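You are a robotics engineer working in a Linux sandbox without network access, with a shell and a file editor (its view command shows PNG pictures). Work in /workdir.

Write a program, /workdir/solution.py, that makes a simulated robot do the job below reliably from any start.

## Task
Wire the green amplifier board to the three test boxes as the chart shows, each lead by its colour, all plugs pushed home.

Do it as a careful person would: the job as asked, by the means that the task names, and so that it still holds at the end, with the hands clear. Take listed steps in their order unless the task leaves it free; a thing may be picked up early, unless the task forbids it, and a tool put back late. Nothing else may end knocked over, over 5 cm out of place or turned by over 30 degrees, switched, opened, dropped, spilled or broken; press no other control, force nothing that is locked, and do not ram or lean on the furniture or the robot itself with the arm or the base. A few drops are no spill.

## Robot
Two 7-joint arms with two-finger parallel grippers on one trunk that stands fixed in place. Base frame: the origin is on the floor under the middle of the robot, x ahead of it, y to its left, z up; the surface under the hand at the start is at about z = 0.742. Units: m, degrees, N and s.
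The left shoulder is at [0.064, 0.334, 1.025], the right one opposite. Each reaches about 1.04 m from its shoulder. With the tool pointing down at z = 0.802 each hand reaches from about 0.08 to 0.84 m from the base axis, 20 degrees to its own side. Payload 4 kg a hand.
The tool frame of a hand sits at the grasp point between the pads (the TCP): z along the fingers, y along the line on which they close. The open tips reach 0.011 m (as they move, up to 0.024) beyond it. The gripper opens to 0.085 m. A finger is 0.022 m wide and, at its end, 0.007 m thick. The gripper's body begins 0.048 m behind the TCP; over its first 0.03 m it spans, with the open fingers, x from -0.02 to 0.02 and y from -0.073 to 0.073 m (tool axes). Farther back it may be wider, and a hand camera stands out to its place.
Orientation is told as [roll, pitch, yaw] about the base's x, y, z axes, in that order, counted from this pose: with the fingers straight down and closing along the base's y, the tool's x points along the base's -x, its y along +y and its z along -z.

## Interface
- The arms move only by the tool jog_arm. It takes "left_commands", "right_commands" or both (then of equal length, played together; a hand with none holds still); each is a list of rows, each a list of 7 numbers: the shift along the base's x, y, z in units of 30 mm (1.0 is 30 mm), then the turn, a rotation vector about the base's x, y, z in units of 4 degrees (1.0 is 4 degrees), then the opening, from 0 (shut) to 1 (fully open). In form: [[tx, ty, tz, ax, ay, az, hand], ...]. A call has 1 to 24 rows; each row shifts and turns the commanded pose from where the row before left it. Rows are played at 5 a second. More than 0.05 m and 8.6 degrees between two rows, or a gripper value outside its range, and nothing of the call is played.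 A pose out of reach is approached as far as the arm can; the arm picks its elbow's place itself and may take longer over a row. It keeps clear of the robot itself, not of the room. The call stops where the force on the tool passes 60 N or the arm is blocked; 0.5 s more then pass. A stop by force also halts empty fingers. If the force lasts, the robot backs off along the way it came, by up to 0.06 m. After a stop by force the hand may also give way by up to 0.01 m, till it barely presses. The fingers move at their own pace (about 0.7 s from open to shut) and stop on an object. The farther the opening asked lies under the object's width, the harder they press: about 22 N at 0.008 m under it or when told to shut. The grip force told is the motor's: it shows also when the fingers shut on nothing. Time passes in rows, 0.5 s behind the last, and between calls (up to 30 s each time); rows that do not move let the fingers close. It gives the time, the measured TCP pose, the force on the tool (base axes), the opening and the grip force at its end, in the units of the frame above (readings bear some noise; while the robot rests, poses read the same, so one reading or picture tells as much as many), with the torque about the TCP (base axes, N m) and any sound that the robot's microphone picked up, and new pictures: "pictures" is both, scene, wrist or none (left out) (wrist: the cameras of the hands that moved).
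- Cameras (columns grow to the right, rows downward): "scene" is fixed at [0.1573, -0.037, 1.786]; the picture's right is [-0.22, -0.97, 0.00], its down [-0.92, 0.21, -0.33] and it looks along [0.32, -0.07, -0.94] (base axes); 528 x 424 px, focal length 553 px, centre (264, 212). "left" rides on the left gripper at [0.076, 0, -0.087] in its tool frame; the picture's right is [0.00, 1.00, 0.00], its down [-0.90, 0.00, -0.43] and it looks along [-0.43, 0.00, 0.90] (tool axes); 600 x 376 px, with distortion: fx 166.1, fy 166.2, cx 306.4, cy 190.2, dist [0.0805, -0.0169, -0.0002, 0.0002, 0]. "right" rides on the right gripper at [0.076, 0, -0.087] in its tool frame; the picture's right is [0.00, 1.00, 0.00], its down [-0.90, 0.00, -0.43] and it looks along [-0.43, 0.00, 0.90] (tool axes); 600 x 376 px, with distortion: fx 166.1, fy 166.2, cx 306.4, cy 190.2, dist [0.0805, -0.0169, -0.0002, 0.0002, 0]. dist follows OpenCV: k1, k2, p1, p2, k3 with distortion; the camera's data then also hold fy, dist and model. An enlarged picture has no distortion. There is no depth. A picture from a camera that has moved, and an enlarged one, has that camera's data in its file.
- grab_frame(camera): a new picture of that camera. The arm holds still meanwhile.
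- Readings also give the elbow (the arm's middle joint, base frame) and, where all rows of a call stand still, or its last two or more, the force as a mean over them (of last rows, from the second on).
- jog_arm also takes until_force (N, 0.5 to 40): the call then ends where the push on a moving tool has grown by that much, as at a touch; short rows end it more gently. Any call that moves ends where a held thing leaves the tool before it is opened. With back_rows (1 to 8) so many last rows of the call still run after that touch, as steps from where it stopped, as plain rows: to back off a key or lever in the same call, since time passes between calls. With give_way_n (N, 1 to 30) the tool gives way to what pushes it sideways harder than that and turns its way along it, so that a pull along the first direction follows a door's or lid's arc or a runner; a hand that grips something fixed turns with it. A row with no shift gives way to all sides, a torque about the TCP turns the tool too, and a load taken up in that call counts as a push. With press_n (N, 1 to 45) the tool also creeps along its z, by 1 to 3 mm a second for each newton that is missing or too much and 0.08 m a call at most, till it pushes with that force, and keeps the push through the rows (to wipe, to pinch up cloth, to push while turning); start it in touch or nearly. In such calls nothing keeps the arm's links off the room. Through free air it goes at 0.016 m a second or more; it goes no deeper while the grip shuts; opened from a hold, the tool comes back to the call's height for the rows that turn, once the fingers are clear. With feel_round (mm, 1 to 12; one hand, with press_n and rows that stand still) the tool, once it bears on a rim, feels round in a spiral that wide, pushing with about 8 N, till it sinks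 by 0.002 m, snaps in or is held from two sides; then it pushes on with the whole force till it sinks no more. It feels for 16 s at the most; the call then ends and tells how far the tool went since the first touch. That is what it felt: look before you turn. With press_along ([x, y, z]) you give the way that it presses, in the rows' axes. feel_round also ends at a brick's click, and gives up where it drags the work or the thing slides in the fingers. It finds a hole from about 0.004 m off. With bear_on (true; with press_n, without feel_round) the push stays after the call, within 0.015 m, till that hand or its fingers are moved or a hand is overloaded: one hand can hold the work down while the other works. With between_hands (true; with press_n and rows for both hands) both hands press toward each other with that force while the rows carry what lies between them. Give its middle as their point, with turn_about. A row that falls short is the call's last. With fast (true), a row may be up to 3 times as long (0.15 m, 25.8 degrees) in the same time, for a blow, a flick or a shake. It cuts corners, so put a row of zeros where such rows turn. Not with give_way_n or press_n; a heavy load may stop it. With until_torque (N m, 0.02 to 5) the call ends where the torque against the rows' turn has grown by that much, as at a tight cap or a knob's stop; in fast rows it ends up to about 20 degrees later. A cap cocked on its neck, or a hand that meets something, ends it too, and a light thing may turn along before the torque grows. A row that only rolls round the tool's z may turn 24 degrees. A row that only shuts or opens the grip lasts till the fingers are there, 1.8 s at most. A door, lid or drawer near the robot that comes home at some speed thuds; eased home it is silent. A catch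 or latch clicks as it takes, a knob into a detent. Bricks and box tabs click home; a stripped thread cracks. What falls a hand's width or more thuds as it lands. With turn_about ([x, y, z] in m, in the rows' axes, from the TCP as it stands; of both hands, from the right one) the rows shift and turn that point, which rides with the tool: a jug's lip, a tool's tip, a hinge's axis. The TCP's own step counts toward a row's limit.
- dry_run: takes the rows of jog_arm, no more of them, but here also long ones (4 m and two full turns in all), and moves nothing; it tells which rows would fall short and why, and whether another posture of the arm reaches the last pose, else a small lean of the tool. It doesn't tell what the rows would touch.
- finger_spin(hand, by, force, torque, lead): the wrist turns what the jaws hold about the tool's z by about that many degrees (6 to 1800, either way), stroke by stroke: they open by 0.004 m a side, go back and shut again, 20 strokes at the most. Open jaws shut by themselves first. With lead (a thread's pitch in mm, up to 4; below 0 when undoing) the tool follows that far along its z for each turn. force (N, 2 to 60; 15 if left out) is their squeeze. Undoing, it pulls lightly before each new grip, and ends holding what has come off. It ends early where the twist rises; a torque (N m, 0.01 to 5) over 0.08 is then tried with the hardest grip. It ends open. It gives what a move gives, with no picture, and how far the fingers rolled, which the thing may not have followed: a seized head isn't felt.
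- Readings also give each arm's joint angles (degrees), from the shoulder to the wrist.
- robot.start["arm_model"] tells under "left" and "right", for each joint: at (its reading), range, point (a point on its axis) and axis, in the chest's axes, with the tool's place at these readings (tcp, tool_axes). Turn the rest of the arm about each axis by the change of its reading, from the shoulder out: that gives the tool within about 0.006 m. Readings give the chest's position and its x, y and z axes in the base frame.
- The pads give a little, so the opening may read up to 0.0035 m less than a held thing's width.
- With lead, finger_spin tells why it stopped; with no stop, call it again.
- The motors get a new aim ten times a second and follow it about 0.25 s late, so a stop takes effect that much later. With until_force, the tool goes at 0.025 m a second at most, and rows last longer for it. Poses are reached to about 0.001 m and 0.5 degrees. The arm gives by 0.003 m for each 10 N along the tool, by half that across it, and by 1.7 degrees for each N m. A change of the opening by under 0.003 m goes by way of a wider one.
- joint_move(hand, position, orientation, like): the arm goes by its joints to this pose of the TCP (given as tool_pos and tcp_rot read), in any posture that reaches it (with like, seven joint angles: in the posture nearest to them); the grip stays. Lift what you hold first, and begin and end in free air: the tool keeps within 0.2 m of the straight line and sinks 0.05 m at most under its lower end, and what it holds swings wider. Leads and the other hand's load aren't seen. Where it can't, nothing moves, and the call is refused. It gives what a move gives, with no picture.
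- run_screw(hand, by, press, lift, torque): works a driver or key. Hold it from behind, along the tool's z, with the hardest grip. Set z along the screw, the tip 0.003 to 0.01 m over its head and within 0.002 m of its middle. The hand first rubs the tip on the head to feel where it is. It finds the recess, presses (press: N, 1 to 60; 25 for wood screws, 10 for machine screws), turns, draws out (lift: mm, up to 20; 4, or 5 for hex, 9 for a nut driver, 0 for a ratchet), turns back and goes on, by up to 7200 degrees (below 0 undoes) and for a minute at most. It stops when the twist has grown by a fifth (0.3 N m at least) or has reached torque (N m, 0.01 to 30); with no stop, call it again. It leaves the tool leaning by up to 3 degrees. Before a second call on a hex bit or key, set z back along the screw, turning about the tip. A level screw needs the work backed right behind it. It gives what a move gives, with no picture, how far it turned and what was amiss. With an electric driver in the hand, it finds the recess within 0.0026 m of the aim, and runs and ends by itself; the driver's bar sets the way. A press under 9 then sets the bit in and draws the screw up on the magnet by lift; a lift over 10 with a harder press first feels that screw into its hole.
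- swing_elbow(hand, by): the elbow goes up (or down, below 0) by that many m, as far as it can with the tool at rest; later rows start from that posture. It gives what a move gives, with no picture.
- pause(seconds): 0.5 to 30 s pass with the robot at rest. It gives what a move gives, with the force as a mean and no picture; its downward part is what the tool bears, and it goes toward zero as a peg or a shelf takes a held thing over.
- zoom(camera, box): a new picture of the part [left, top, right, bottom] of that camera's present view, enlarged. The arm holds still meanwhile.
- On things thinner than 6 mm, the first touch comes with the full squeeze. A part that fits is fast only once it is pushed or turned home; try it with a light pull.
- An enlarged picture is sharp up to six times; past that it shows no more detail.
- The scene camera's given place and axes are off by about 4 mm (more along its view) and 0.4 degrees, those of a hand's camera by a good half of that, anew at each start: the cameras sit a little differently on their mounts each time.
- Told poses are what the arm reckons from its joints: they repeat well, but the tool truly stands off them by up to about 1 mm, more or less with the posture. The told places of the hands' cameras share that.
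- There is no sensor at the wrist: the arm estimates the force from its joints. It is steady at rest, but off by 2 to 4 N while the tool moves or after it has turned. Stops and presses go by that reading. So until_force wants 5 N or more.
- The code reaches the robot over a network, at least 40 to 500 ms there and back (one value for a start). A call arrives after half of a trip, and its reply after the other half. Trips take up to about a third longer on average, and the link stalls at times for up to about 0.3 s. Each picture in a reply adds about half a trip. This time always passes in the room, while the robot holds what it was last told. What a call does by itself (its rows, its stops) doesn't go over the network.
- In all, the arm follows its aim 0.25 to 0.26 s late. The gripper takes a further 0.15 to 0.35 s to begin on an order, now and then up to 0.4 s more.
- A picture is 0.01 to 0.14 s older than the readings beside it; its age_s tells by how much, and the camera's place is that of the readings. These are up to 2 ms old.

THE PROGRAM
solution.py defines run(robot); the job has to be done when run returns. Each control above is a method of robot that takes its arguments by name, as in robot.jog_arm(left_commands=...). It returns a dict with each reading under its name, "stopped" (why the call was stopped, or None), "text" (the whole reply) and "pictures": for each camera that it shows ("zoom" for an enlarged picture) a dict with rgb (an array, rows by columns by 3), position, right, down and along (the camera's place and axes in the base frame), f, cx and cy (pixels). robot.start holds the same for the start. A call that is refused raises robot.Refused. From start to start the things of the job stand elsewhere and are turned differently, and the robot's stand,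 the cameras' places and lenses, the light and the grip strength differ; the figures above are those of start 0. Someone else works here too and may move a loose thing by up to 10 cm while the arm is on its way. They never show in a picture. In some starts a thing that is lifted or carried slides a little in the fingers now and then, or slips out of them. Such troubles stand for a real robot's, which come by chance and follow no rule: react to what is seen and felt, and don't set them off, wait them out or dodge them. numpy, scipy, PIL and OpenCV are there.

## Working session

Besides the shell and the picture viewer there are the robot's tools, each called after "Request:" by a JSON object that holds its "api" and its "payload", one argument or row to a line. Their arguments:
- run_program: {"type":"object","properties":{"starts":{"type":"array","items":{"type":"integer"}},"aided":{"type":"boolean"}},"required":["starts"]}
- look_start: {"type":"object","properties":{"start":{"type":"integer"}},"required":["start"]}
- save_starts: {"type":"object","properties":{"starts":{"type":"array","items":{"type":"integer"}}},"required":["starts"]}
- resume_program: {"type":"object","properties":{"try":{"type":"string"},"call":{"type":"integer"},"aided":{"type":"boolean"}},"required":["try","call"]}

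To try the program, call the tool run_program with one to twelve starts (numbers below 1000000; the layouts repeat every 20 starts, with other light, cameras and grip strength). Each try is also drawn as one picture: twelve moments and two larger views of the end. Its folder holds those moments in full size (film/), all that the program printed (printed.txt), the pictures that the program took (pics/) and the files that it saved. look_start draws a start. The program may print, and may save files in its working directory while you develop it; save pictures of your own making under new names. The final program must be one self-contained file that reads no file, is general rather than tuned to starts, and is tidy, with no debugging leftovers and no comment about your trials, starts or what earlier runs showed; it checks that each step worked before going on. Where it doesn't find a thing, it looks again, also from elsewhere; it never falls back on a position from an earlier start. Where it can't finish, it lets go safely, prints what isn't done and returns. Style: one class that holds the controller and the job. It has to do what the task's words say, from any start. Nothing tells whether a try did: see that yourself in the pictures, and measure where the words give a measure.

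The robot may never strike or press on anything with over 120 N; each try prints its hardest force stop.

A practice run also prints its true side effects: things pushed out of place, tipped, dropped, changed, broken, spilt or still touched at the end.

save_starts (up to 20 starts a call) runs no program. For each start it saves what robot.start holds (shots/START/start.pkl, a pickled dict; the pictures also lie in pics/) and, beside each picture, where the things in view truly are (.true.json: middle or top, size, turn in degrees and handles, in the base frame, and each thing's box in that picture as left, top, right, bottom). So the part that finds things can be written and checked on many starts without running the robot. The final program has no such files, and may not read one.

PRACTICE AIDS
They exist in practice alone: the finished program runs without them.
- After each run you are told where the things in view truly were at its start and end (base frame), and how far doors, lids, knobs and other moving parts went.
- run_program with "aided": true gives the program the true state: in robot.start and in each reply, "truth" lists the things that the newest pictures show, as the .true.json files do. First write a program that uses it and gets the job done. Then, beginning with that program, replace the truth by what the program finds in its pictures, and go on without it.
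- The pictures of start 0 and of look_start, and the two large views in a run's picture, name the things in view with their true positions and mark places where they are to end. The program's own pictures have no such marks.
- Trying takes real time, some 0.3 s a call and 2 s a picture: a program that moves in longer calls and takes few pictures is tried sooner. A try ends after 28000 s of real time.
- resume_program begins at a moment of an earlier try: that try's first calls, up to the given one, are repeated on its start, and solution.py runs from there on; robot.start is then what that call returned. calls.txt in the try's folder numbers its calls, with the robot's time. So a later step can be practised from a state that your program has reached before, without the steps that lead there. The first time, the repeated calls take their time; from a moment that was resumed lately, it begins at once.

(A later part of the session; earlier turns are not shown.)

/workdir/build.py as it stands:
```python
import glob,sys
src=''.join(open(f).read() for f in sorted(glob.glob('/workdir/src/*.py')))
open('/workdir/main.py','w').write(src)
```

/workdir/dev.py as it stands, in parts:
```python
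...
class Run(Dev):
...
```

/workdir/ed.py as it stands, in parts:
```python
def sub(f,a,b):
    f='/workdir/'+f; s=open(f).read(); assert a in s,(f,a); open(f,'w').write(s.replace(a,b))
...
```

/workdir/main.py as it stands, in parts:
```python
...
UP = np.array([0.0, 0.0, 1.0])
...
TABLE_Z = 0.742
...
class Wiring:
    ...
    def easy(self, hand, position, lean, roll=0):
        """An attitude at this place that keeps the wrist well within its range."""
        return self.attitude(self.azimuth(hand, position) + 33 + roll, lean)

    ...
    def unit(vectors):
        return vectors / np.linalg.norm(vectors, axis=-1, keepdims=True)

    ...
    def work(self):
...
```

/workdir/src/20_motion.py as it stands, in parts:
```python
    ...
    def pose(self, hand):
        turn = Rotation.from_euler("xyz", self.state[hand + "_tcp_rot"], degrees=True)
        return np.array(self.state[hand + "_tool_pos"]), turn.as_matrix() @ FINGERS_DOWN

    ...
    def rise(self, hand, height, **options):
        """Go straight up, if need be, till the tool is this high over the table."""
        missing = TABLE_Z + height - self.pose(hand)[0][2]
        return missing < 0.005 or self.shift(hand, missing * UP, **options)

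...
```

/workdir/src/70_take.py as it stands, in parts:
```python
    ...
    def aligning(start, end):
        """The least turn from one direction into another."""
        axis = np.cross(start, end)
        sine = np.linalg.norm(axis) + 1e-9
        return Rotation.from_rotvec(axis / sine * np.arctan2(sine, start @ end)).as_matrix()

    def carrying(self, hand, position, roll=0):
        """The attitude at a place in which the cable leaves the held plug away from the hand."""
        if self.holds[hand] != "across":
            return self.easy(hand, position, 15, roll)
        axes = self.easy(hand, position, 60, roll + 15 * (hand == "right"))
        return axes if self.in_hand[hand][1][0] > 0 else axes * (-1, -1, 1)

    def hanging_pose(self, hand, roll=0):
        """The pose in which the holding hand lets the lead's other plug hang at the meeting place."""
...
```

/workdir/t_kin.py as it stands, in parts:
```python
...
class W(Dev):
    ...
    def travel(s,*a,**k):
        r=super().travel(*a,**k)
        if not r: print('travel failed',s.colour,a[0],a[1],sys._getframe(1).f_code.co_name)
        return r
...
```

```bash
cd /workdir && cat src/70_take.py src/80_plug.py src/90_job.py
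```

```text
    # ------------------------------------------------------------------ getting both plugs upright in the hands

    def meeting_place(self):
        """Where a plug is to hang when a hand takes it: over the free table beside the board."""
        return np.array([0.52, self.station[0][1] + 0.2, TABLE_Z + 0.185])

    @staticmethod
    def tcp_for(plug, axes):
        """Where the tool stands to hold a plug with the front of its body clear of the fingertips."""
        return plug.middle + 0.009 * plug.way - 0.012 * axes[:, 2]

    @staticmethod
    def aligning(start, end):
        """The least turn from one direction into another."""
        axis = np.cross(start, end)
        sine = np.linalg.norm(axis) + 1e-9
        return Rotation.from_rotvec(axis / sine * np.arctan2(sine, start @ end)).as_matrix()

    def carrying(self, hand, position, roll=0):
        """The attitude at a place in which the cable leaves the held plug away from the hand."""
        if self.holds[hand] != "across":
            return self.easy(hand, position, 15, roll)
        axes = self.easy(hand, position, 60, roll + 15 * (hand == "right"))
        return axes if self.in_hand[hand][1][0] > 0 else axes * (-1, -1, 1)

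    def hanging_pose(self, hand, roll=0):
        """The pose in which the holding hand lets the lead's other plug hang at the meeting place."""
        place = self.meeting_place()
        axes = self.carrying(hand, place, roll)
        middle, way = self.in_hand[hand]
        ahead = self.unit(axes @ way * (1, 1, 0))
        hang = 0.025 * ahead - 0.305 * UP if self.holds[hand] == "across" else 0.04 * ahead - 0.232 * UP
        return place - hang - axes @ middle, axes

    def taking(self, hand, plug, roll=0, lean=LEAN):
        """The pose just short of an upright plug, and the one in which the fingers hold it."""
        axes = self.aligning(UP, plug.way) @ self.easy(hand, plug.middle, lean, roll + 30 * (hand == "right"))
        goal = self.tcp_for(plug, axes)
        return (goal - 0.05 * np.cross(axes[:, 1], plug.way), axes), (goal, axes)

    def find_hanging(self, hand, colour):
        """Measure the hanging plug from two sides; None if it isn't seen."""
        plug, reach, pictures = Plug(0.0, self.meeting_place(), UP), 0.08, []
        for back, aside, up in ((0.1, 0.08, 0.07), (0.06, -0.01, 0.05), (0.08, 0.06, 0.02), (0.13, 0, 0.09), (0.06, 0.07, 0.05)):
            goal, axes = self.taking(hand, plug._replace(way=UP))[1]
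            position = goal - back * np.cross(axes[:, 1], UP) + aside * SIDE[hand] * axes[:, 1] + up * UP
            if not self.travel(hand, position, axes):
                continue
            pictures.append(self.look(hand, plug.middle, np.array([0.6, 0.6, 1.0]) * reach + 0.01))
            fits = []
            for guess in self.upright_guesses(pictures[-1], colour, plug.middle, reach) + ([plug] if plug.score else []):
                ray = self.unit(guess.middle - pictures[-1]["position"])
                leeway = [0.008 * ray, 0.002 * self.unit(np.cross(ray, UP)), 0.002 * UP]
                fits.append(self.fit_plug(pictures[-2 if plug.score else -1:], colour, guess, leeway, np.eye(3)[:2] * 0.14))
            best = max(fits, key=lambda fit: fit.score, default=plug._replace(score=0.0))
            self.note("hanging", best)
            if best.score > 0.42 and plug.score:
                return best
            plug, reach = (best, 0.04) if best.score > 0.3 else (plug._replace(score=0.0), 0.08)
        return None

    def keep_grip(self, hand, plug):
        """Remember how the plug sits in the hand; the fingers have pressed it into the plane between them."""
        position, axes = self.pose(hand)
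        self.in_hand[hand] = (axes.T @ (plug.middle - position) * (1, 0, 1), self.unit(axes.T @ plug.way * (1, 0, 1)))

    def check_grip(self, hand, colour, picture):
        """Measure the held plug in a picture of that hand. Returns whether it sits fit for plugging in."""
        position, axes = self.pose(hand)
        middle, way = position + axes @ self.in_hand[hand][0], axes @ self.in_hand[hand][1]
        across = np.cross(axes[:, 1], way)
        plug = max((self.fit_plug([picture], colour, Plug(0, middle + slid * way, way),
                                  [0.003 * way, 0.003 * across, 0.001 * axes[:, 1]], [0.06 * across, 0.01 * axes[:, 1]], True)
                    for slid in (0, -0.006, 0.006)), key=lambda fit: fit.score)
        middle, way = axes.T @ (plug.middle - position), axes.T @ plug.way
        lean = np.degrees(np.arctan2(-way[0], -way[2]))
        sticks_out = (np.array([0.011, 0, 0.024]) - middle) @ way + BODY / 2
        self.note("grip", hand, plug.score, middle, way, lean, sticks_out, "was", *self.in_hand[hand])
        self.in_hand[hand] = (middle, way)
        fit = plug.score > 0.25 and abs(lean - LEAN) < 15 and 0.002 < sticks_out < 0.02
        self.holds[hand] = "upright" if fit else "askew"
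        return fit

    def take_hanging(self, hand, colour, attempt):
        """Let the other hand's lead hang, and take its free plug. Returns whether that worked."""
        holder = OTHER[hand]
        self.opening[hand] = 0.6
        if not (self.rise(holder, 0.4, step=0.025)
                and self.travel(holder, *self.hanging_pose(holder, (0, 25, -15)[attempt % 3]), step=0.025)):
            return False
        self.call("pause", seconds=1.5)
        plug = self.find_hanging(hand, colour)
        if plug is None or not self.holds[holder]:
            return False

        def effort(choice):
            q = self.joints(hand)
            for pose in self.taking(hand, plug, *choice):
                q = self.follow(hand, q, pose)
                if q is None:
                    return np.inf
            return self.discomfort(hand, q) + 0.003 * abs(choice[0]) + 0.02 * abs(choice[1] - LEAN)

        choice = min(((roll, LEAN + more) for roll in (0, -20, 20, -40, 40) for more in (0, -6, 6)), key=effort)
        before, goal = self.taking(hand, plug, *choice)
        self.note("take", choice, effort(choice))
        if effort(choice) == np.inf or not self.jog({hand: before}, 0.025):
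            return False
        if self.jog({hand: goal}, 0.012) and 0.0095 < self.grip(hand, 0) < 0.0135:
            self.keep_grip(hand, plug)
            self.check_grip(hand, colour, self.look(hand, plug.middle, (0.008, 0.008, 0.033)))
            return self.side_by_side()
        self.grip(hand, 0.05)
        self.jog({hand: before})
        return False

    def side_by_side(self):
        """Bring the hands beside each other over the meeting place, the lead slack between them."""
        place = self.meeting_place()
        positions = {"left": place + (-0.02, 0.07, 0.1), "right": place + (0.03, -0.08, 0.1)}
        return self.jog({hand: (positions[hand], self.carrying(hand, positions[hand])) for hand in HANDS}, 0.022)

    def let_hang(self, hand):
        """Let go of this hand's plug so that it hangs from the other hand."""
        position, axes = self.hanging_pose(OTHER[hand])
        aside = position + (-0.02, 0.16, -0.07) if hand == "left" else position + (0.07, -0.14, -0.07)
        if not self.jog({OTHER[hand]: (position, axes), hand: (aside, self.carrying(hand, aside))}, 0.022):
            return False
        self.grip(hand, 0.05)
        return self.shift(hand, (0, 0.07 * SIDE[hand], 0.02))

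    def lay_down(self, hand):
        """Lower the hand's lead onto the table at the meeting place and let go of it."""
        place = self.meeting_place() + (0, 0.05, 0)
        self.park(OTHER[hand])
        self.rise(hand, 0.4, step=0.025)
        for ahead, height in ((0.06, 0.4), (0.04, 0.2), (-0.04, 0.06)):
            position = np.r_[place[0] + ahead, place[1], TABLE_Z + height]
            if not self.travel(hand, position, self.easy(hand, position, 0), step=0.025):
                break
        self.grip(hand, 0.05)
        self.overview = []

    # ------------------------------------------------------------------ plugging in

    def tip(self, hand):
        """Where the tip of the held plug's pin is."""
        middle, way = self.in_hand[hand]
        position, axes = self.pose(hand)
        return position + axes @ (middle - (BODY / 2 + PIN) * way)

    def bring_tip(self, hand, socket, offset, step):
        """Stand the held plug upright with its tip near a socket; the other hand follows if it holds the lead."""
        middle, way = self.in_hand[hand]
        axes = self.easy(hand, socket, LEAN)
        axes = self.aligning(axes @ way, UP) @ axes
        goals = {hand: (socket + offset - axes @ (middle - (BODY / 2 + PIN) * way), axes)}
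        if self.holds[OTHER[hand]]:
            position = socket + (0.05, 0.15 * SIDE[OTHER[hand]], 0.15)
            goals[OTHER[hand]] = (position, self.carrying(OTHER[hand], position))
        if not self.jog(goals, step):
            return False
        if self.state["right_elbow"][1] < self.wall_y + 0.12:
            self.call("swing_elbow", hand="right", by=0.1)
        return True

    @staticmethod
    def meet(sights):
        """The point nearest to the rays (eye, point)."""
        across = [np.eye(3) - np.outer(point - eye, point - eye) / np.sum((point - eye) ** 2) for eye, point in sights]
        return np.linalg.solve(sum(across), sum(a @ eye for a, (eye, _) in zip(across, sights)))

    def sight_socket(self, picture, socket, reach):
        """The ray (eye, point) on which a picture shows the socket, in a list that is empty if it is hidden."""
        ring, score = self.find_ring(picture, socket, reach)
        self.note("ring", (ring - socket) * 1000, score)
        seen = score > 0.55 or score > 0.25 and np.linalg.norm(ring - socket) < 0.002
        return [(picture["position"], ring)] if seen else []

    def aim(self, hand, colour, name):
        """Bring the held plug over a socket, measuring both anew. Returns the socket's place, or None."""
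        socket = self.sockets[name]
        side = self.easy(hand, socket, LEAN)[:, 1]
        for ahead, aside in ((0.04, 0), (0.01, 0.03), (0.02, -0.03)):
            if not self.bring_tip(hand, socket, ahead * np.cross(side, UP) + aside * side + 0.085 * UP, 0.025):
                return None
            high = self.sight_socket(self.look(hand, socket, (0.028, 0.028, 0)), socket, 0.017)
            if high:
                socket = high[0][1]
                break
        if not (self.bring_tip(hand, socket, 0.06 * UP, 0.02) and self.bring_tip(hand, socket, 0.01 * UP, 0.012)):
            return None
        picture = self.look(hand, socket + 0.03 * UP, (0.01, 0.01, 0.036))
        low = self.sight_socket(picture, socket, 0.006)
        if low:
            socket = self.meet(high + low) if high else low[0][1]
        self.sockets[name] = np.r_[socket[:2], self.sockets[name][2]]
        return socket if self.check_grip(hand, colour, picture) and self.bring_tip(hand, socket, 0.005 * UP, 0.01) else None

    def brush_cables_off(self, hand, socket, reach):
        """Circle the socket with the pin just over the panel, so that no cable stays under the plug's rim."""
        angles = np.linspace(0, 2 * np.pi, 13)
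        circle = np.c_[reach * np.cos(angles), 0.011 * np.sin(angles), 0 * angles]
        places = socket + 0.0015 * UP + np.vstack([np.zeros((2, 3)), circle[:1] / 2, circle, circle[:1] / 2, np.zeros((1, 3))])
        self.steps(hand, np.diff(np.vstack([self.tip(hand), places]), axis=0))

    def enter(self, hand, colour, socket):
        """Lower the pin into the socket's mouth; where it lands beside it, look again and correct."""
        for _ in range(4):
            self.shift(hand, (socket - self.tip(hand)) * (1, 1, 0) - 0.011 * UP, step=0.002, until_force=9)
            self.note("depth", (socket - self.tip(hand))[2])
            if not self.holds[hand] or (socket - self.tip(hand))[2] > 0.004:
                return bool(self.holds[hand])
            picture = self.look(hand, socket + 0.025 * UP, (0.01, 0.01, 0.032))
            if not self.check_grip(hand, colour, picture):
                return False
            eye, tip = picture["position"], self.tip(hand)
            landed = eye + (tip - eye) * (socket[2] - eye[2]) / (tip[2] - eye[2])
            self.note("missed by", landed - socket, tip - socket)
            middle, way = self.in_hand[hand]
            self.in_hand[hand] = (middle + self.pose(hand)[1].T @ (landed - tip), way)
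            self.shift(hand, 0.004 * UP)
            self.shift(hand, socket + 0.002 * UP - self.tip(hand), step=0.003)
        return False

    def stands_proud(self, hand, colour, socket):
        """How far the plug in a socket is from home, as the hand's camera sees it; None if it shows no plug."""
        picture = self.look(hand, socket + 0.022 * UP, (0.012, 0.012, 0.03))
        side = self.unit(np.cross(UP, socket - picture["position"]))
        plug = max((self.fit_plug([picture], colour, Plug(0, socket + (BODY / 2 + proud) * UP, UP),
                                  [0.002 * UP, 0.0007 * side], [0.02 * side], bool(self.holds[hand]))
                    for proud in (0, 0.004, 0.008)), key=lambda fit: fit.score)
        self.note("stands", plug.score, plug.middle - socket - BODY / 2 * UP)
        return plug.middle[2] - BODY / 2 - socket[2] if plug.score > 0.3 else None

    def press_home(self, hand, colour, socket):
        """Push the entered plug till it snaps in. Returns whether it is home."""
        for force in (21, 27):
            if not self.snapped:
                self.steps(hand, np.zeros((10, 3)), press_n=force, press_along=[0, 0, -1])
                self.note("pressed", force, (socket - self.tip(hand))[2], self.snapped)
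        for _ in range(3):
            if self.force(hand)[2] > 6:
                self.steps(hand, [0.0004 * self.force(hand)[2] * UP])
        proud = self.stands_proud(hand, colour, socket)
        return self.snapped or proud is not None and proud < 0.0008

    def plug_in(self, hand, colour, name, attempt):
        """Push the held plug home in a socket and let go. Returns whether it is home; if not, it is drawn out."""
        self.snapped = False
        socket = self.aim(hand, colour, name)
        if socket is not None:
            self.brush_cables_off(hand, socket, (0.011, 0.02, -0.025, 0.03)[attempt % 4])
            if self.holds[hand] and self.enter(hand, colour, socket) and self.press_home(hand, colour, socket):
                self.grip(hand, 0.024)
                self.shift(hand, -0.05 * self.pose(hand)[1][:, 2], step=0.015)
                self.park(hand)
                return True
        self.rise(hand, 0.125, step=0.005)
        return False

    def unplug(self, hand, colour, name):
        """Take a plug out of its socket again. Returns whether the hand has it."""
        self.park(OTHER[hand])
        self.opening[hand] = 0.024 / 0.085
        plug = Plug(1.0, self.sockets[name] + BODY / 2 * UP, UP)
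        axes = self.easy(hand, plug.middle, LEAN)
        goal = self.tcp_for(plug, axes)
        if not (self.travel(hand, goal - 0.14 * axes[:, 2], axes) and self.jog({hand: (goal - 0.04 * axes[:, 2], axes)}, 0.02)
                and self.jog({hand: (goal, axes)}, 0.005, until_force=8)):
            return False
        if not 0.0095 < self.grip(hand, 0) < 0.0135:
            self.grip(hand, 0.024)
            self.shift(hand, -0.05 * axes[:, 2], step=0.015)
            return False
        self.keep_grip(hand, plug)
        self.holds[hand] = "upright"
        self.shift(hand, 0.035 * UP, step=0.003)
        self.overview = []
        return True

    def note(self, *words):
        pass

    # ------------------------------------------------------------------ the job

    def next_step(self, colour, board, box, plugged, failures):
        """Do what the lead needs next; `plugged` holds its sockets so far. Returns the step and whether it worked."""
        holders = [hand for hand in HANDS if self.holds[hand]]
        poor = [hand for grip in ("across", "askew") for hand in HANDS if self.holds[hand] == grip]
        if plugged and self.holds["right"] == "upright":
            worked = self.plug_in("right", colour, box, failures["box"])
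            plugged += [box] * worked
            return "box", worked
        if plugged:
            self.grip("right", 0.03)
            worked = self.unplug("left", colour, board)
            if worked:
                plugged.clear()
            return "unplug", worked
        if not holders:
            return "pick", self.pick(colour)
        if len(holders) == 1:
            if failures["take"] % 3 == 2:
                self.lay_down(holders[0])
                return "take", False
            return "take", self.take_hanging(OTHER[holders[0]], colour, failures["take"])
        if poor:
            return "let go", self.let_hang(poor[0])
        worked = self.plug_in("left", colour, board, failures["board"])
        plugged += [board] * worked
        return "board", worked

    def wire(self, colour, board, box):
        """Bring one lead into its two sockets, the board's first. Returns whether both plugs are home."""
        plugged, failures = [], Counter()
        self.tried_grips = []
        for _ in range(40):
            step, worked = self.next_step(colour, board, box, plugged, failures)
            self.note("STEP", colour, step, worked, self.holds)
            if len(plugged) == 2:
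                return True
            if not worked:
                failures[step] += 1
                for hand in HANDS:
                    if not self.holds[hand]:
                        self.park(hand)
                if failures[step] >= 7:
                    break
        self.let_go(plugged)
        return False

    def let_go(self, plugged):
        """Put down what the hands hold."""
        if all(self.holds.values()):
            self.side_by_side()
            self.grip("right", 0.05)
        for hand in HANDS:
            if self.holds[hand] and not plugged:
                self.lay_down(hand)
            self.grip(hand, 0.05)
            self.park(hand)

    def work(self):
        position, axes = self.pose("right")
        self.travel("right", (position[0], max(position[1], -0.3), 1.12), axes)
        self.park("right")
        if not (self.locate_station() and self.survey()):
            undone = ["all leads: the sockets were not found"]
        elif not (leads := self.read_chart()):
            undone = ["all leads: the chart could not be read"]
        else:
            undone = [f"the {colour} lead" for colour, board, box in leads
                      if not self.wire(colour, ("board", board), ("box", box))]
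        for hand in HANDS:
            self.park(hand)
        print("Not done: " + ", ".join(undone) if undone else "All six leads are plugged in.")


def run(robot):
    Wiring(robot).work()
```

```bash
cd /workdir && cat dev.py t_kin.py ed.py && ls && ls runs | tail -20
```

```text
import sys,pickle,time,os; sys.path.insert(0,'/workdir')
from main import *
np.set_printoptions(precision=4,suppress=True,linewidth=170)
import builtins
_log=None
def log(*a):
    global _log
    if _log is None: _log=open('log.txt','a') if '/runs/' in os.getcwd() or not os.getcwd().startswith('/workdir') else sys.stdout
    builtins.print(*a,file=_log,flush=True)
class Dev(Wiring):
    verbose=True
    def __init__(s,robot): super().__init__(robot); s.n=0; s.tag=''; s.ncall=0
    def call(s,control,**a):
        try: r=super().call(control,**a)
        except s.robot.Refused as e:
            log('REFUSED',control,e); raise
        s.ncall+=1
        if control in('zoom','grab_frame'):
            for k,p in r['pictures'].items():
                p=s.remounted(p,s.mount.get(a['camera'],np.zeros(6))); p['state']={k:v for k,v in s.state.items() if k not in('pictures','arm_model','text')}; p['cam']=a['camera']
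                s.n+=1; name=f'p{s.n:03d}_{s.tag}'; p['call']=s.ncall
                pickle.dump(p,open(name+'.pkl','wb')); cv2.imwrite(name+'.png',p['rgb'][...,::-1])
                if s.verbose: log(f'  [{s.ncall}] pic',name,a['camera'])
        elif s.verbose or r['stopped']:
            hs=[h for h in HANDS if h+'_commands' in a or a.get('hand')==h]
            for h in hs: log(f'  [{s.ncall}] t{r["clock"]}',control,h[0],r[h+'_tool_pos'],r[h+'_tcp_rot'],'F',r[h+'_contact_force'],'gap',r[h+'_finger_gap'],'q',[round(x) for x in r[h+'_joint angles']],'STOP '+r['stopped'] if r['stopped'] else '')
        return r
    def truth(s,name): return [t for t in s.state.get('truth',[]) if t['name']==name]
    def scene(s,c=None,rad=0.15,tag='scene'):
        s.tag=tag
        if c is None: return s.call('grab_frame',camera='scene')
        sc=s.start['pictures']['scene']; u=s.project(sc,c); h=rad*sc['f']/np.linalg.norm(c-sc['position'])
        return s.call('zoom',camera='scene',box=[int(max(0,u[0]-h*1.25)),int(max(0,u[1]-h)),int(min(528,u[0]+h*1.25)),int(min(424,u[1]+h))])
class Fake:
    class Refused(Exception): pass
    def __init__(s,n): s.start=pickle.load(open(f'/workdir/shots/{n}/start.pkl','rb'))
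def L(f): return pickle.load(open(f,'rb'))
def up(p,k=1):
    return p
def draw(w,p,pl,im=None,c=(0,255,255),gripped=False):
    if im is None: im=np.ascontiguousarray(p['rgb'][...,::-1])
    side=w.unit(np.cross(pl.way,p['position']-pl.middle)); F=np.stack([pl.way,side,np.cross(side,pl.way)])
    for a,b in w.project(p,pl.middle+w.outline(gripped)@F): cv2.line(im,tuple((a*16).astype(int)),tuple((b*16).astype(int)),c,1,cv2.LINE_AA,4)
    return im
def fmt(x):
    if isinstance(x,Plug): return f'Plug({x.score:.2f},{np.round(x.middle,4)},{np.round(x.way,3)})'
    if isinstance(x,float): return f'{x:.4f}'
    if isinstance(x,(list,tuple)): return '['+' '.join(fmt(y) for y in x)+']'
    return str(x)
class Run(Dev):
    colour=''
    def note(s,*a): log('NOTE',f'[{s.ncall}]',*[fmt(x) for x in a])
    def call(s,control,**a):
        r=super().call(control,**a)
        if r.get('heard'): log('   HEARD',r['heard'])
        s.dump()
        return r
    def look(s,hand,c,reach):
        s.tag=s.colour[:3]+'_'+sys._getframe(1).f_code.co_name; p=super().look(hand,c,reach)
        T=[t for t in s.truth(s.colour+' plug')]
        if T: log('      truth',[(t['centre'],t.get('tilt'),t.get('yaw')) for t in T])
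        return p
    def wire(s,colour,*a):
        s.colour=colour; r=super().wire(colour,*a); print(colour,r,s.state['clock'],end='; '); return r
    def jog(s,goals,*a,**k):
        r=super().jog(goals,*a,**k)
        if not r and 'until_force' not in k and not s.state['stopped']: log('   SHORT',{h:goals[h][0]-s.pose(h)[0] for h in goals},[l for l in s.state['text'].split(chr(10)) if not l.startswith(('left_','right_','clock','chest'))])
        return r
    def dump(s):
        pickle.dump({k:v for k,v in s.__dict__.items() if k not in('robot','state','overview','start','chain')},open(f'state{s.ncall:04d}.pk','wb'))
        if s.ncall==1: pickle.dump(s.start,open('start.pk','wb'))
def traced(name):
    def f(s,*a,**k):
        if name in('pick','take_hanging','let_hang','plug_in','unplug','lay_down'): log('>>',name,fmt([x for x in a if not isinstance(x,dict)]),f'[{s.ncall}]')
        t0=time.process_time(); r=getattr(Dev,name)(s,*a,**k); log('<<',name,fmt(r),f'cpu {time.process_time()-t0:.1f}'); return r
    setattr(Run,name,f)
for n in('pick','take_hanging','let_hang','plug_in','unplug','lay_down','lying_plugs','find_hanging','spot_lead'): traced(n)

def resume(robot,name,call,cls=None):
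    import glob
    d='/workdir/runs/'+name; n=int(name.split('start')[1])
    f=Fake(n%20)
    if os.path.exists(d+'/start.pk'): f.start=L(d+'/start.pk')
    w=(cls or Run)(f); w.robot=robot
    st=L(max(x for x in glob.glob(d+'/state*.pk') if int(x[-7:-3])<=call))
    w.__dict__.update(st); w.ncall=call; w.state.update({k:v for k,v in robot.start.items()})
    return w
from dev import *
import json,glob
from t_lie import truth
class Kin:
    """kinematic stand-in for the robot"""
    class Refused(Exception): pass
    def __init__(s,n):
        s.start=pickle.load(open(f'/workdir/shots/{n}/start.pkl','rb')); s.m=Wiring(s); s.q={h:s.m.joints(h) for h in HANDS}; s.t=0; s.gaps={h:0.085 for h in HANDS}; s.worst={}; s.w=None; s.jm=0
    def reply(s):
        r={'stopped':None,'clock':round(s.t,1),'text':''}
        for h in HANDS:
            p,R=s.m.forward(h,s.q[h])[:2]
            r.update({h+'_tool_pos':p.round(4).tolist(),h+'_tcp_rot':Rotation.from_matrix(R@FINGERS_DOWN).as_euler('xyz',degrees=True).round(1).tolist(),h+'_joint angles':np.degrees(s.q[h]).tolist(),h+'_finger_gap':s.gaps[h],h+'_contact_force':[0,0,0],h+'_elbow':s.m.forward(h,s.q[h])[2][3]})
        return r
    def check(s):
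        import inspect
        where='/'.join([f.function for f in inspect.stack(0) if f.function not in('check','jog_arm','joint_move','call','jog','shift','swing','travel','<module>','work','wire','sim','grip','next_step','steps')][:2])
        for h in HANDS:
            c=s.w.clearance(h,s.q[h],s.q[OTHER[h]]); sl=s.w.slack(h,s.q[h])
            for k,v in(('clear',c),('slack '+h,sl),('j6 '+h,abs(s.q[h][5]))):
                if v<s.worst.get((where,k),(9,))[0]: s.worst[where,k]=(v,s.w.colour,np.degrees(s.q[h]).round().astype(int).tolist())
    def jog_arm(s,**a):
        rows={h:a[h+'_commands'] for h in HANDS if h+'_commands' in a}; P={h:list(s.m.forward(h,s.q[h])[:2]) for h in rows}
        for i in range(len(list(rows.values())[0])):
            for h in rows:
                r=np.array(rows[h][i],float); P[h][0]=P[h][0]+r[:3]*0.03; P[h][1]=Rotation.from_rotvec(r[3:6]*4,degrees=True).as_matrix()@P[h][1]
                q=s.m.inverse(h,s.q[h],*P[h])
                if q is None: s.worst['UNREACH',h]=(-1,s.w.colour,P[h][0])
                else: s.q[h]=q
                s.gaps[h]=max(0.012,r[6]*0.085)
            s.t+=0.2
            if i%2==0: s.check()
        s.t+=0.9; return s.reply()
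    def joint_move(s,hand,position,orientation,like):
        q0=s.q[hand]; q1=np.radians(like); s.t+=1.5+np.abs(q1-q0).max()*2.6; s.jm+=1
        for q in np.linspace(q0,q1,8): s.q[hand]=q; s.check()
        return s.reply()
    def swing_elbow(s,hand,by):
        q=s.q[hand]; P=s.m.forward(hand,q)[:2]
        for _ in range(150):
            n=np.linalg.svd(s.m.forward(hand,q)[3])[2][-1]; z=s.m.forward(hand,q)[2][3][2]
            c=[s.m.inverse(hand,q+sg*0.04*n,*P) for sg in(1,-1)]; c=[x for x in c if x is not None and s.m.slack(hand,x)>0.05]
            b=max(c,key=lambda x:s.m.forward(hand,x)[2][3][2])
            if s.m.forward(hand,b)[2][3][2]<=z+2e-5: break
            q=b
        s.q[hand]=q; s.t+=2; return s.reply()
    def pause(s,seconds): s.t+=seconds; return s.reply()
class W(Dev):
    verbose=False; colour=''
    def look(s,hand,c,reach): s.robot.t+=0.5; return dict(position=s.camera(hand)['position'],hand=hand)
    def locate_station(s):
        s.station=(np.r_[s.B,0.777],np.eye(3)); s.wall_y=s.B[1]-0.4; return s.travel('left',(0.52,-0.05,1.0),s.attitude(0,12))
    def rings_in_view(s,p): return {}
    def survey(s):
        super().survey()
        for i in range(6):
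            s.sockets['board',i]=s.from_station(0,(2.5-i)*PITCH,0.777); s.sockets['box',i]=s.from_station(0.07,(1-i//2)*0.092+(0.5-i%2)*PITCH,0.797)
        return True
    def wiring_in_view(s,p): return [('red',1,0),('yellow',0,2),('black',4,1),('green',2,3),('blue',3,4),('white',5,5)]
    def note(s,*a):
        if a[0]=='STEP' and not a[3]: print('   FAIL',*a)
        if a[0]=='take' and a[2]>1: print('   take',*a[1:],s.way.round(2),s.holds)
    def press_home(s,hand,c,socket): s.shift(hand,socket-0.017*UP-s.tip(hand)); return True
    def level(s,p): return 0.0
    def lying_plugs(s,p,colour,c,reach):
        s.colour=colour
        return [pl for pl in s.P[colour] if (np.abs(pl.middle-c)[:2]<np.array(reach)+0.02).all()]
    def likeness(s,*a): return None
    def sample(s,p,pts,im=None): return np.zeros(pts.shape[:2]),None
    def upright_guesses(s,*a): return [Plug(0.5,s.hang,s.way)]
    def find_hanging(s,hand,colour):
        s.hang=s.meeting_place()+s.random.uniform(-1,1,3)*0.025; a=s.random.uniform(0,6.3); s.way=s.unit(np.r_[0.4*np.cos(a),0.4*np.sin(a),1]+(0.3*s.unit(s.pose(OTHER[hand])[1][:,2]*[1,1,0]) if s.holds[OTHER[hand]]=='upright' else 0)); r=super().find_hanging(hand,colour)
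        if r is None: print('no hang',hand,colour)
        return r
    def fit_plug(s,p,colour,g,*a): return g._replace(score=0.6)
    def find_ring(s,p,c,r): return c,0.9
    def travel(s,*a,**k):
        r=super().travel(*a,**k)
        if not r: print('travel failed',s.colour,a[0],a[1],sys._getframe(1).f_code.co_name)
        return r
BOARD={0:(.45,-.17),1:(.6,-.12),2:(.45,-.07),3:(.6,-.17),5:(.55,-.07),7:(.55,-.17),8:(.45,-.17),9:(.55,-.07),12:(.55,-.17),13:(.55,-.07),14:(.65,-.07),17:(.6,-.07),18:(.65,-.07),19:(.55,-.07)}
def sim(n):
    k=Kin(n); w=W(k); k.w=w; w.B=np.array(BOARD[n])
    if os.path.exists(f'runs/010_start{n}/station.pk'): w.B=L(f'runs/010_start{n}/station.pk')[0][:2]
    w.P={c:[] for c in COLOURS}
    for t in truth(n):
        y=(t['yaw']-90)%360; y=-40 if 60<y<300 else y; y=np.radians(y)
        w.P[t['name'].split()[0]].append(Plug(0.5,np.array(t['centre']),np.array([np.cos(y),np.sin(y),0])))
    y=np.radians(np.random.default_rng(n).uniform(-35,35))
    w.P['white']=[Plug(0.5,np.r_[w.B+[-0.03,-0.32],0.747],np.array([np.cos(y),np.sin(y),0]))]
    t0=time.time(); w.work()
    print('==',n,w.B,'t',round(k.t),'joint moves',k.jm,'last',w.colour,w.holds,f'cpu {time.time()-t0:.0f}')
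    for (where,kind),v in k.worst.items():
        if where and v[0]<(0.01 if kind=='clear' else 0.12 if 'slack' in kind else -1): print('   ',where,kind,round(v[0],3),*v[1:])
if __name__=='__main__':
    for n in sys.argv[1:]: sim(int(n))
def sub(f,a,b):
    f='/workdir/'+f; s=open(f).read(); assert a in s,(f,a); open(f,'w').write(s.replace(a,b))
def cut(f,a,b,new):
    f='/workdir/'+f; s=open(f).read(); i=s.index(a); j=s.index(b,i) if b else len(s); open(f,'w').write(s[:i]+new+s[j:])
__pycache__
build.py
dev.py
e1.py
ed.py
lib0.py
main.py
mont.py
old
pics
runs
shots
solution.py
src
start0
t1.py
t2.py
t3.py
t4.py
t5.py
t_a.py
t_b.py
t_chart.py
t_dim.py
t_dim2.py
t_kin.py
t_lie.py
t_lie2.py
t_top.py
v
010_start12
010_start13
010_start14
010_start17
010_start18
010_start19
010_start21
010_start9
011_start1
011_start13
011_start2
011_start5
012_start1
012_start13
012_start2
012_start5
013_start13
014_start13
015_start13
016_start13
```

View /workdir/start0/pics/000_scene.png

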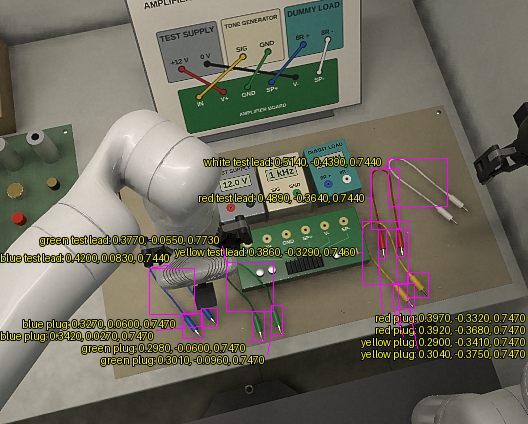

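```bash
cd /workdir && export OMP_NUM_THREADS=1 && cat > solution.py <<'EOF'
import sys; sys.path.insert(0,'/workdir')
from dev import *
def run(robot): Run(robot).work()
EOF
python3 build.py; (time python3 t_kin.py 0 2 14 > /tmp/k1.txt 2>&1 &) ; time python3 t_kin.py 3 5 7 > /tmp/k2.txt 2>&1; sleep 5; cat /tmp/k1.txt /tmp/k2.txt | cut -c1-200 | head -150
```

```text
   take (-20, 41.0) 1.1788707288585805 [0.37 0.04 0.93] {'left': None, 'right': 'across'}
travel failed yellow right (np.float64(0.42), np.float64(-0.3396), 1.222) pick
   FAIL STEP yellow pick False {'left': None, 'right': 'across'}
travel failed green left (np.float64(0.42), np.float64(-0.0599), 1.222) pick
   FAIL STEP green pick False {'left': 'across', 'right': None}
   take (-40, 41.0) 1.5064745602954237 [-0.14  0.34  0.93] {'left': 'across', 'right': None}
All six leads are plugged in.
== 0 [ 0.45 -0.17] t 773 joint moves 9 last white {'left': None, 'right': None} cpu 6
    pick slack left 0.085 blue [46, 22, 19, 47, -8, 112, 124]
    take_hanging slack left 0.047 black [3, 27, -33, 42, 16, 114, 154]
    take_hanging slack right 0.043 red [-16, 21, -27, 52, -10, 115, -45]
    side_by_side/take_hanging clear -0.015 blue [59, 7, 4, 110, 72, 50, -101]
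   take (-40, 41.0) 1.6375380976104474 [0.37 0.04 0.93] {'left': None, 'right': 'across'}
travel failed yellow right (np.float64(0.42), np.float64(-0.2638), 1.222) pick
   FAIL STEP yellow pick False {'left': None, 'right': 'across'}
   take (0, 35.0) inf [-0.14  0.34  0.93] {'left': 'across', 'right': None}
   FAIL STEP blue take False {'left': 'across', 'right': None}
   take (0, 35.0) inf [-0.23  0.29  0.93] {'left': 'across', 'right': None}
   FAIL STEP blue take False {'left': 'across', 'right': None}
   FAIL STEP blue take False {'left': None, 'right': None}
   take (0, 35.0) inf [-0.2   0.32  0.93] {'left': 'across', 'right': None}
   FAIL STEP blue take False {'left': 'across', 'right': None}
travel failed blue right [0.5293 0.0912 1.1791] take_hanging
   FAIL STEP blue take False {'left': None, 'right': 'upright'}
travel failed blue right [0.58  0.18  1.142] lay_down
   FAIL STEP blue take False {'left': None, 'right': None}
   take (0, 35.0) inf [0.02 0.37 0.93] {'left': 'across', 'right': None}
   FAIL STEP blue take False {'left': 'across', 'right': None}
Not done: the blue lead
== 2 [ 0.45 -0.07] t 878 joint moves 16 last white {'left': None, 'right': None} cpu 7
    take_lying/pick clear 0.009 white [-23, 26, -19, 129, 31, 19, -39]
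    rise/pick clear 0.006 white [-29, 22, -26, 127, 27, 25, -35]
    take_hanging slack left 0.055 blue [36, 21, -2, 50, 19, 114, 15]
    take_hanging slack right 0.075 yellow [15, 22, 2, 62, -26, 113, -35]
travel failed  left [ 0.713  -0.0721  0.957 ] survey
travel failed  left [ 0.6901 -0.0225  0.957 ] survey
travel failed  left [ 0.6441 -0.0629  0.937 ] survey
travel failed  left [ 0.6919 -0.0675  0.977 ] survey
travel failed  right [ 0.6998 -0.0472  0.957 ] survey
   take (-40, 41.0) 1.1223215502052466 [0.37 0.04 0.93] {'left': None, 'right': 'across'}
travel failed yellow right (np.float64(0.58), np.float64(-0.288), 1.222) pick
   FAIL STEP yellow pick False {'left': None, 'right': 'across'}
travel failed green left (np.float64(0.5308), np.float64(0.145), 1.222) pick
   FAIL STEP green pick False {'left': 'across', 'right': None}
travel failed blue left (np.float64(0.58), np.float64(0.2171), 1.222) pick
   FAIL STEP blue pick False {'left': 'across', 'right': None}
   take (0, 35.0) inf [-0.14  0.34  0.93] {'left': 'across', 'right': None}
   FAIL STEP blue take False {'left': 'across', 'right': None}
   take (0, 35.0) inf [-0.23  0.29  0.93] {'left': 'across', 'right': None}
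   FAIL STEP blue take False {'left': 'across', 'right': None}
   FAIL STEP blue take False {'left': None, 'right': None}
travel failed blue left (np.float64(0.58), np.float64(0.2171), 1.222) pick
   FAIL STEP blue pick False {'left': 'across', 'right': None}
   take (0, 35.0) inf [-0.2   0.32  0.93] {'left': 'across', 'right': None}
   FAIL STEP blue take False {'left': 'across', 'right': None}
travel failed blue right [0.5292 0.0892 1.1791] take_hanging
   FAIL STEP blue take False {'left': None, 'right': 'upright'}
travel failed blue right [0.58  0.178 1.142] lay_down
   FAIL STEP blue take False {'left': None, 'right': None}
travel failed blue left (np.float64(0.58), np.float64(0.2172), 1.222) pick
   FAIL STEP blue pick False {'left': 'across', 'right': None}
   take (0, 35.0) inf [0.02 0.37 0.93] {'left': 'across', 'right': None}
   FAIL STEP blue take False {'left': 'across', 'right': None}
travel failed white right (np.float64(0.58), np.float64(-0.32200000000000006), 1.222) pick
   FAIL STEP white pick False {'left': None, 'right': 'across'}
Not done: the blue lead
== 14 [ 0.648 -0.072] t 871 joint moves 18 last white {'left': None, 'right': None} cpu 10
    take_hanging slack left 0.063 blue [21, 43, 39, 28, -28, 113, -3]
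    take_hanging slack right 0.065 red [5, 25, 2, 42, -1, 113, -3]
    rise/take_hanging slack left 0.063 blue [21, 43, 39, 28, -28, 113, -3]
travel failed  left [ 0.6647 -0.1744  0.957 ] survey
travel failed  left [ 0.6491 -0.122   0.957 ] survey
travel failed  left [ 0.5978 -0.1554  0.937 ] survey
travel failed  left [ 0.6445 -0.1668  0.977 ] survey
   take (-40, 41.0) 1.0802368557272293 [0.37 0.04 0.93] {'left': None, 'right': 'across'}
travel failed black left (np.float64(0.58), np.float64(0.188), 1.222) pick
   FAIL STEP black pick False {'left': 'across', 'right': None}
travel failed green left (np.float64(0.4979), np.float64(0.0271), 1.222) pick
   FAIL STEP green pick False {'left': 'across', 'right': None}
   take (0, 35.0) inf [-0.14  0.34  0.93] {'left': 'across', 'right': None}
   FAIL STEP blue take False {'left': 'across', 'right': None}
   take (0, 35.0) inf [-0.23  0.29  0.93] {'left': 'across', 'right': None}
   FAIL STEP blue take False {'left': 'across', 'right': None}
   FAIL STEP blue take False {'left': None, 'right': None}
   take (-20, 41.0) 1.4218015557730634 [-0.2   0.32  0.93] {'left': 'across', 'right': None}
All six leads are plugged in.
== 3 [ 0.6  -0.17] t 848 joint moves 15 last white {'left': None, 'right': None} cpu 7
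    pick slack left 0.104 blue [29, 35, 22, 25, -16, 111, 8]
    take_hanging slack left 0.064 blue [30, 37, 2, 21, 9, 113, 20]
    side_by_side/take_hanging clear 0.004 blue [73, 7, 19, 110, 70, 48, 80]
    lay_down slack left 0.084 blue [23, 43, -14, 25, 10, 112, 145]
   take (-20, 41.0) 1.7706006912105972 [0.37 0.04 0.93] {'left': None, 'right': 'across'}
travel failed blue left (np.float64(0.58), np.float64(0.192), 1.222) pick
   FAIL STEP blue pick False {'left': 'across', 'right': None}
   take (0, 35.0) inf [-0.14  0.34  0.93] {'left': 'across', 'right': None}
   FAIL STEP blue take False {'left': 'across', 'right': None}
   take (0, 35.0) inf [-0.23  0.29  0.93] {'left': 'across', 'right': None}
   FAIL STEP blue take False {'left': 'across', 'right': None}
   FAIL STEP blue take False {'left': None, 'right': None}
travel failed blue left (np.float64(0.58), np.float64(0.1921), 1.222) pick
   FAIL STEP blue pick False {'left': 'across', 'right': None}
   take (-40, 41.0) 1.1175357363451508 [-0.2   0.32  0.93] {'left': 'across', 'right': None}
travel failed white right (np.float64(0.5232), np.float64(-0.32000000000000006), 1.222) pick
   FAIL STEP white pick False {'left': None, 'right': 'across'}
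All six leads are plugged in.
== 5 [ 0.55 -0.07] t 865 joint moves 13 last white {'left': None, 'right': None} cpu 7
    pick slack left 0.063 green [28, 25, -23, 43, 11, 113, 157]
    take_hanging clear 0.006 yellow [-24, 26, -31, 91, -53, 63, -78]
    take_hanging slack left 0.063 green [28, 25, -23, 43, 11, 113, 157]
    side_by_side/take_hanging clear -0.004 blue [8, 5, -43, 114, 74, 56, -105]
    let_hang clear 0.006 yellow [-24, 26, -31, 91, -53, 63, -78]
travel failed  left [ 0.6145 -0.1757  0.957 ] survey
travel failed  left [ 0.6013 -0.1227  0.957 ] survey
   take (-20, 41.0) 1.1757519711135038 [0.37 0.04 0.93] {'left': None, 'right': 'across'}
travel failed green left (np.float64(0.42), np.float64(-0.0669), 1.222) pick
   FAIL STEP green pick False {'left': 'across', 'right': None}
travel failed blue left (np.float64(0.5118), np.float64(0.1011), 1.222) pick
   FAIL STEP blue pick False {'left': 'across', 'right': None}
   take (-40, 41.0) 1.490487577716693 [-0.14  0.34  0.93] {'left': 'across', 'right': None}
All six leads are plugged in.
== 7 [ 0.55 -0.17] t 760 joint moves 11 last white {'left': None, 'right': None} cpu 6
    pick slack right 0.041 white [1, 26, 29, 42, -14, 115, -152]
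    take_hanging slack right 0.041 white [1, 26, 29, 42, -14, 115, -152]
    side_by_side/take_hanging clear -0.015 blue [52, 8, -4, 109, 72, 51, -102]
real	0m20.394s
user	0m20.150s
sys	0m0.120s

real	0m23.039s
user	0m22.524s
sys	0m0.148s
```

```bash
cd /workdir && export OMP_NUM_THREADS=1 && cat > /tmp/e1.py <<'EOF'
import sys; sys.path.insert(0,'/workdir')
from ed import *
sub('src/60_pick.py','''        position, axes = self.pose(hand)
        return self.travel(hand, (np.clip(position[0], 0.42, 0.58), max(position[1], self.wall_y + 0.15), TABLE_Z + 0.48), axes)
''','''        return self.lift_high(hand)
''')
sub('src/70_take.py','''        axes = self.aligning(UP, plug.way) @ self.easy(hand, plug.middle, lean, roll + 30 * (hand == "right"))
''','''        axes = self.easy(hand, plug.middle, lean, roll + 30 * (hand == "right"))
        axes = self.aligning(UP, self.unit(plug.way - 0.5 * (plug.way @ axes[:, 1]) * axes[:, 1])) @ axes
''')
sub('src/70_take.py','''for roll in (0, -20, 20, -40, 40) for more in (0, -6, 6))''','''for roll in range(-60, 61, 20) for more in (0, -5, 5, -10, 10))''')
sub('src/70_take.py','''    def taking(self''','''    def lift_high(self, hand):
        """Raise a lead that was just picked up till it hangs clear of all that stands on the table."""
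        x, y, _ = self.pose(hand)[0]
        position = np.array([np.clip(x, 0.46, 0.58), max(y, self.wall_y + 0.17), TABLE_Z + 0.49])
        return self.travel(hand, position, self.carrying(hand, position), step=0.025)

    def taking(self''')
sub('src/70_take.py','''        if not (self.rise(holder, 0.4, step=0.025)
                and self.travel(holder, *self.hanging_pose(holder, (0, 25, -15)[attempt % 3]), step=0.025)):
''','''        if not self.travel(holder, *self.hanging_pose(holder, (0, 25, -15)[attempt % 3]), step=0.025):
''')
sub('src/70_take.py','''np.array([0.52, self.station[0][1] + 0.2, TABLE_Z + 0.185])''','''np.array([0.49, self.station[0][1] + 0.19, TABLE_Z + 0.18])''')
EOF
python3 /tmp/e1.py && python3 build.py && (python3 t_kin.py 0 2 14 > /tmp/k1.txt 2>&1 &) ; python3 t_kin.py 3 5 7 > /tmp/k2.txt 2>&1; sleep 5; cat /tmp/k1.txt /tmp/k2.txt | grep -v survey | cut -c1-200 | head -150
```

```text
travel failed red right [ 0.46  -0.368  1.232] lift_high
   FAIL STEP red pick False {'left': None, 'right': 'across'}
travel failed yellow right [ 0.46   -0.3396  1.232 ] lift_high
   FAIL STEP yellow pick False {'left': None, 'right': 'across'}
travel failed white right [ 0.46  -0.4    1.232] lift_high
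   FAIL STEP white pick False {'left': None, 'right': 'across'}
All six leads are plugged in.
== 0 [ 0.45 -0.17] t 763 joint moves 8 last white {'left': None, 'right': None} cpu 8
    side_by_side/take_hanging clear -0.005 blue [24, 8, -41, 112, 77, 57, -106]
travel failed red right [ 0.46   -0.2741  1.232 ] lift_high
   FAIL STEP red pick False {'left': None, 'right': 'across'}
travel failed yellow right [ 0.46   -0.2638  1.232 ] lift_high
   FAIL STEP yellow pick False {'left': None, 'right': 'across'}
   take (-60, 35.0) inf [-0.14  0.34  0.93] {'left': 'across', 'right': None}
   FAIL STEP blue take False {'left': 'across', 'right': None}
   take (-60, 35.0) inf [-0.23  0.29  0.93] {'left': 'across', 'right': None}
   FAIL STEP blue take False {'left': 'across', 'right': None}
   FAIL STEP blue take False {'left': None, 'right': None}
travel failed white right [ 0.46  -0.3    1.232] lift_high
   FAIL STEP white pick False {'left': None, 'right': 'across'}
All six leads are plugged in.
== 2 [ 0.45 -0.07] t 842 joint moves 16 last white {'left': None, 'right': None} cpu 9
    side_by_side/take_hanging clear 0.01 blue [72, -1, 18, 119, 72, 55, 74]
travel failed red right [ 0.5228 -0.296   1.232 ] lift_high
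   FAIL STEP red pick False {'left': None, 'right': 'across'}
   take (-20, 45.0) 1.013910784940616 [0.37 0.04 0.93] {'left': None, 'right': 'across'}
travel failed yellow right [ 0.58  -0.288  1.232] lift_high
   FAIL STEP yellow pick False {'left': None, 'right': 'across'}
   take (20, 45.0) 2.046367520737326 [-0.14  0.34  0.93] {'left': 'across', 'right': None}
travel failed white right [ 0.58  -0.302  1.232] lift_high
   FAIL STEP white pick False {'left': None, 'right': 'across'}
All six leads are plugged in.
== 14 [ 0.648 -0.072] t 741 joint moves 12 last white {'left': None, 'right': None} cpu 7
    take_lying/pick clear 0.01 white [3, 41, 12, 75, -8, 66, -65]
    take_hanging clear 0.006 blue [43, -2, -10, 102, 60, 59, 97]
    take_hanging slack left 0.079 blue [46, 7, 3, 140, 108, 22, 22]
travel failed yellow right [ 0.46  -0.4    1.232] lift_high
   FAIL STEP yellow pick False {'left': None, 'right': 'across'}
   take (-40, 45.0) 1.6710030758251142 [-0.14  0.34  0.93] {'left': 'across', 'right': None}
travel failed white right [ 0.5668 -0.4     1.232 ] lift_high
   FAIL STEP white pick False {'left': None, 'right': 'across'}
All six leads are plugged in.
== 3 [ 0.6  -0.17] t 761 joint moves 10 last white {'left': None, 'right': None} cpu 10
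    side_by_side/take_hanging clear -0.002 blue [94, 5, 37, 114, 70, 47, 78]
travel failed red right [ 0.46   -0.2601  1.232 ] lift_high
   FAIL STEP red pick False {'left': None, 'right': 'across'}
   take (-40, 45.0) 1.0844182762409593 [0.37 0.04 0.93] {'left': None, 'right': 'across'}
travel failed yellow right [ 0.46  -0.3    1.232] lift_high
   FAIL STEP yellow pick False {'left': None, 'right': 'across'}
   take (-60, 45.0) 1.5473461548316703 [-0.14  0.34  0.93] {'left': 'across', 'right': None}
travel failed white right [ 0.5232 -0.3     1.232 ] lift_high
   FAIL STEP white pick False {'left': None, 'right': 'across'}
All six leads are plugged in.
== 5 [ 0.55 -0.07] t 777 joint moves 13 last white {'left': None, 'right': None} cpu 8
    take_hanging slack left 0.076 blue [50, 7, 8, 141, 108, 21, 22]
    side_by_side/take_hanging clear -0.007 blue [44, 0, -10, 119, 72, 55, -106]
travel failed red right [ 0.46  -0.374  1.232] lift_high
   FAIL STEP red pick False {'left': None, 'right': 'across'}
travel failed yellow right [ 0.5189 -0.3969  1.232 ] lift_high
   FAIL STEP yellow pick False {'left': None, 'right': 'across'}
travel failed white right [ 0.5198 -0.4     1.232 ] lift_high
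   FAIL STEP white pick False {'left': None, 'right': 'across'}
All six leads are plugged in.
== 7 [ 0.55 -0.17] t 749 joint moves 8 last white {'left': None, 'right': None} cpu 7
    side_by_side/take_hanging clear -0.002 blue [35, 7, -28, 112, 75, 55, -105]
```

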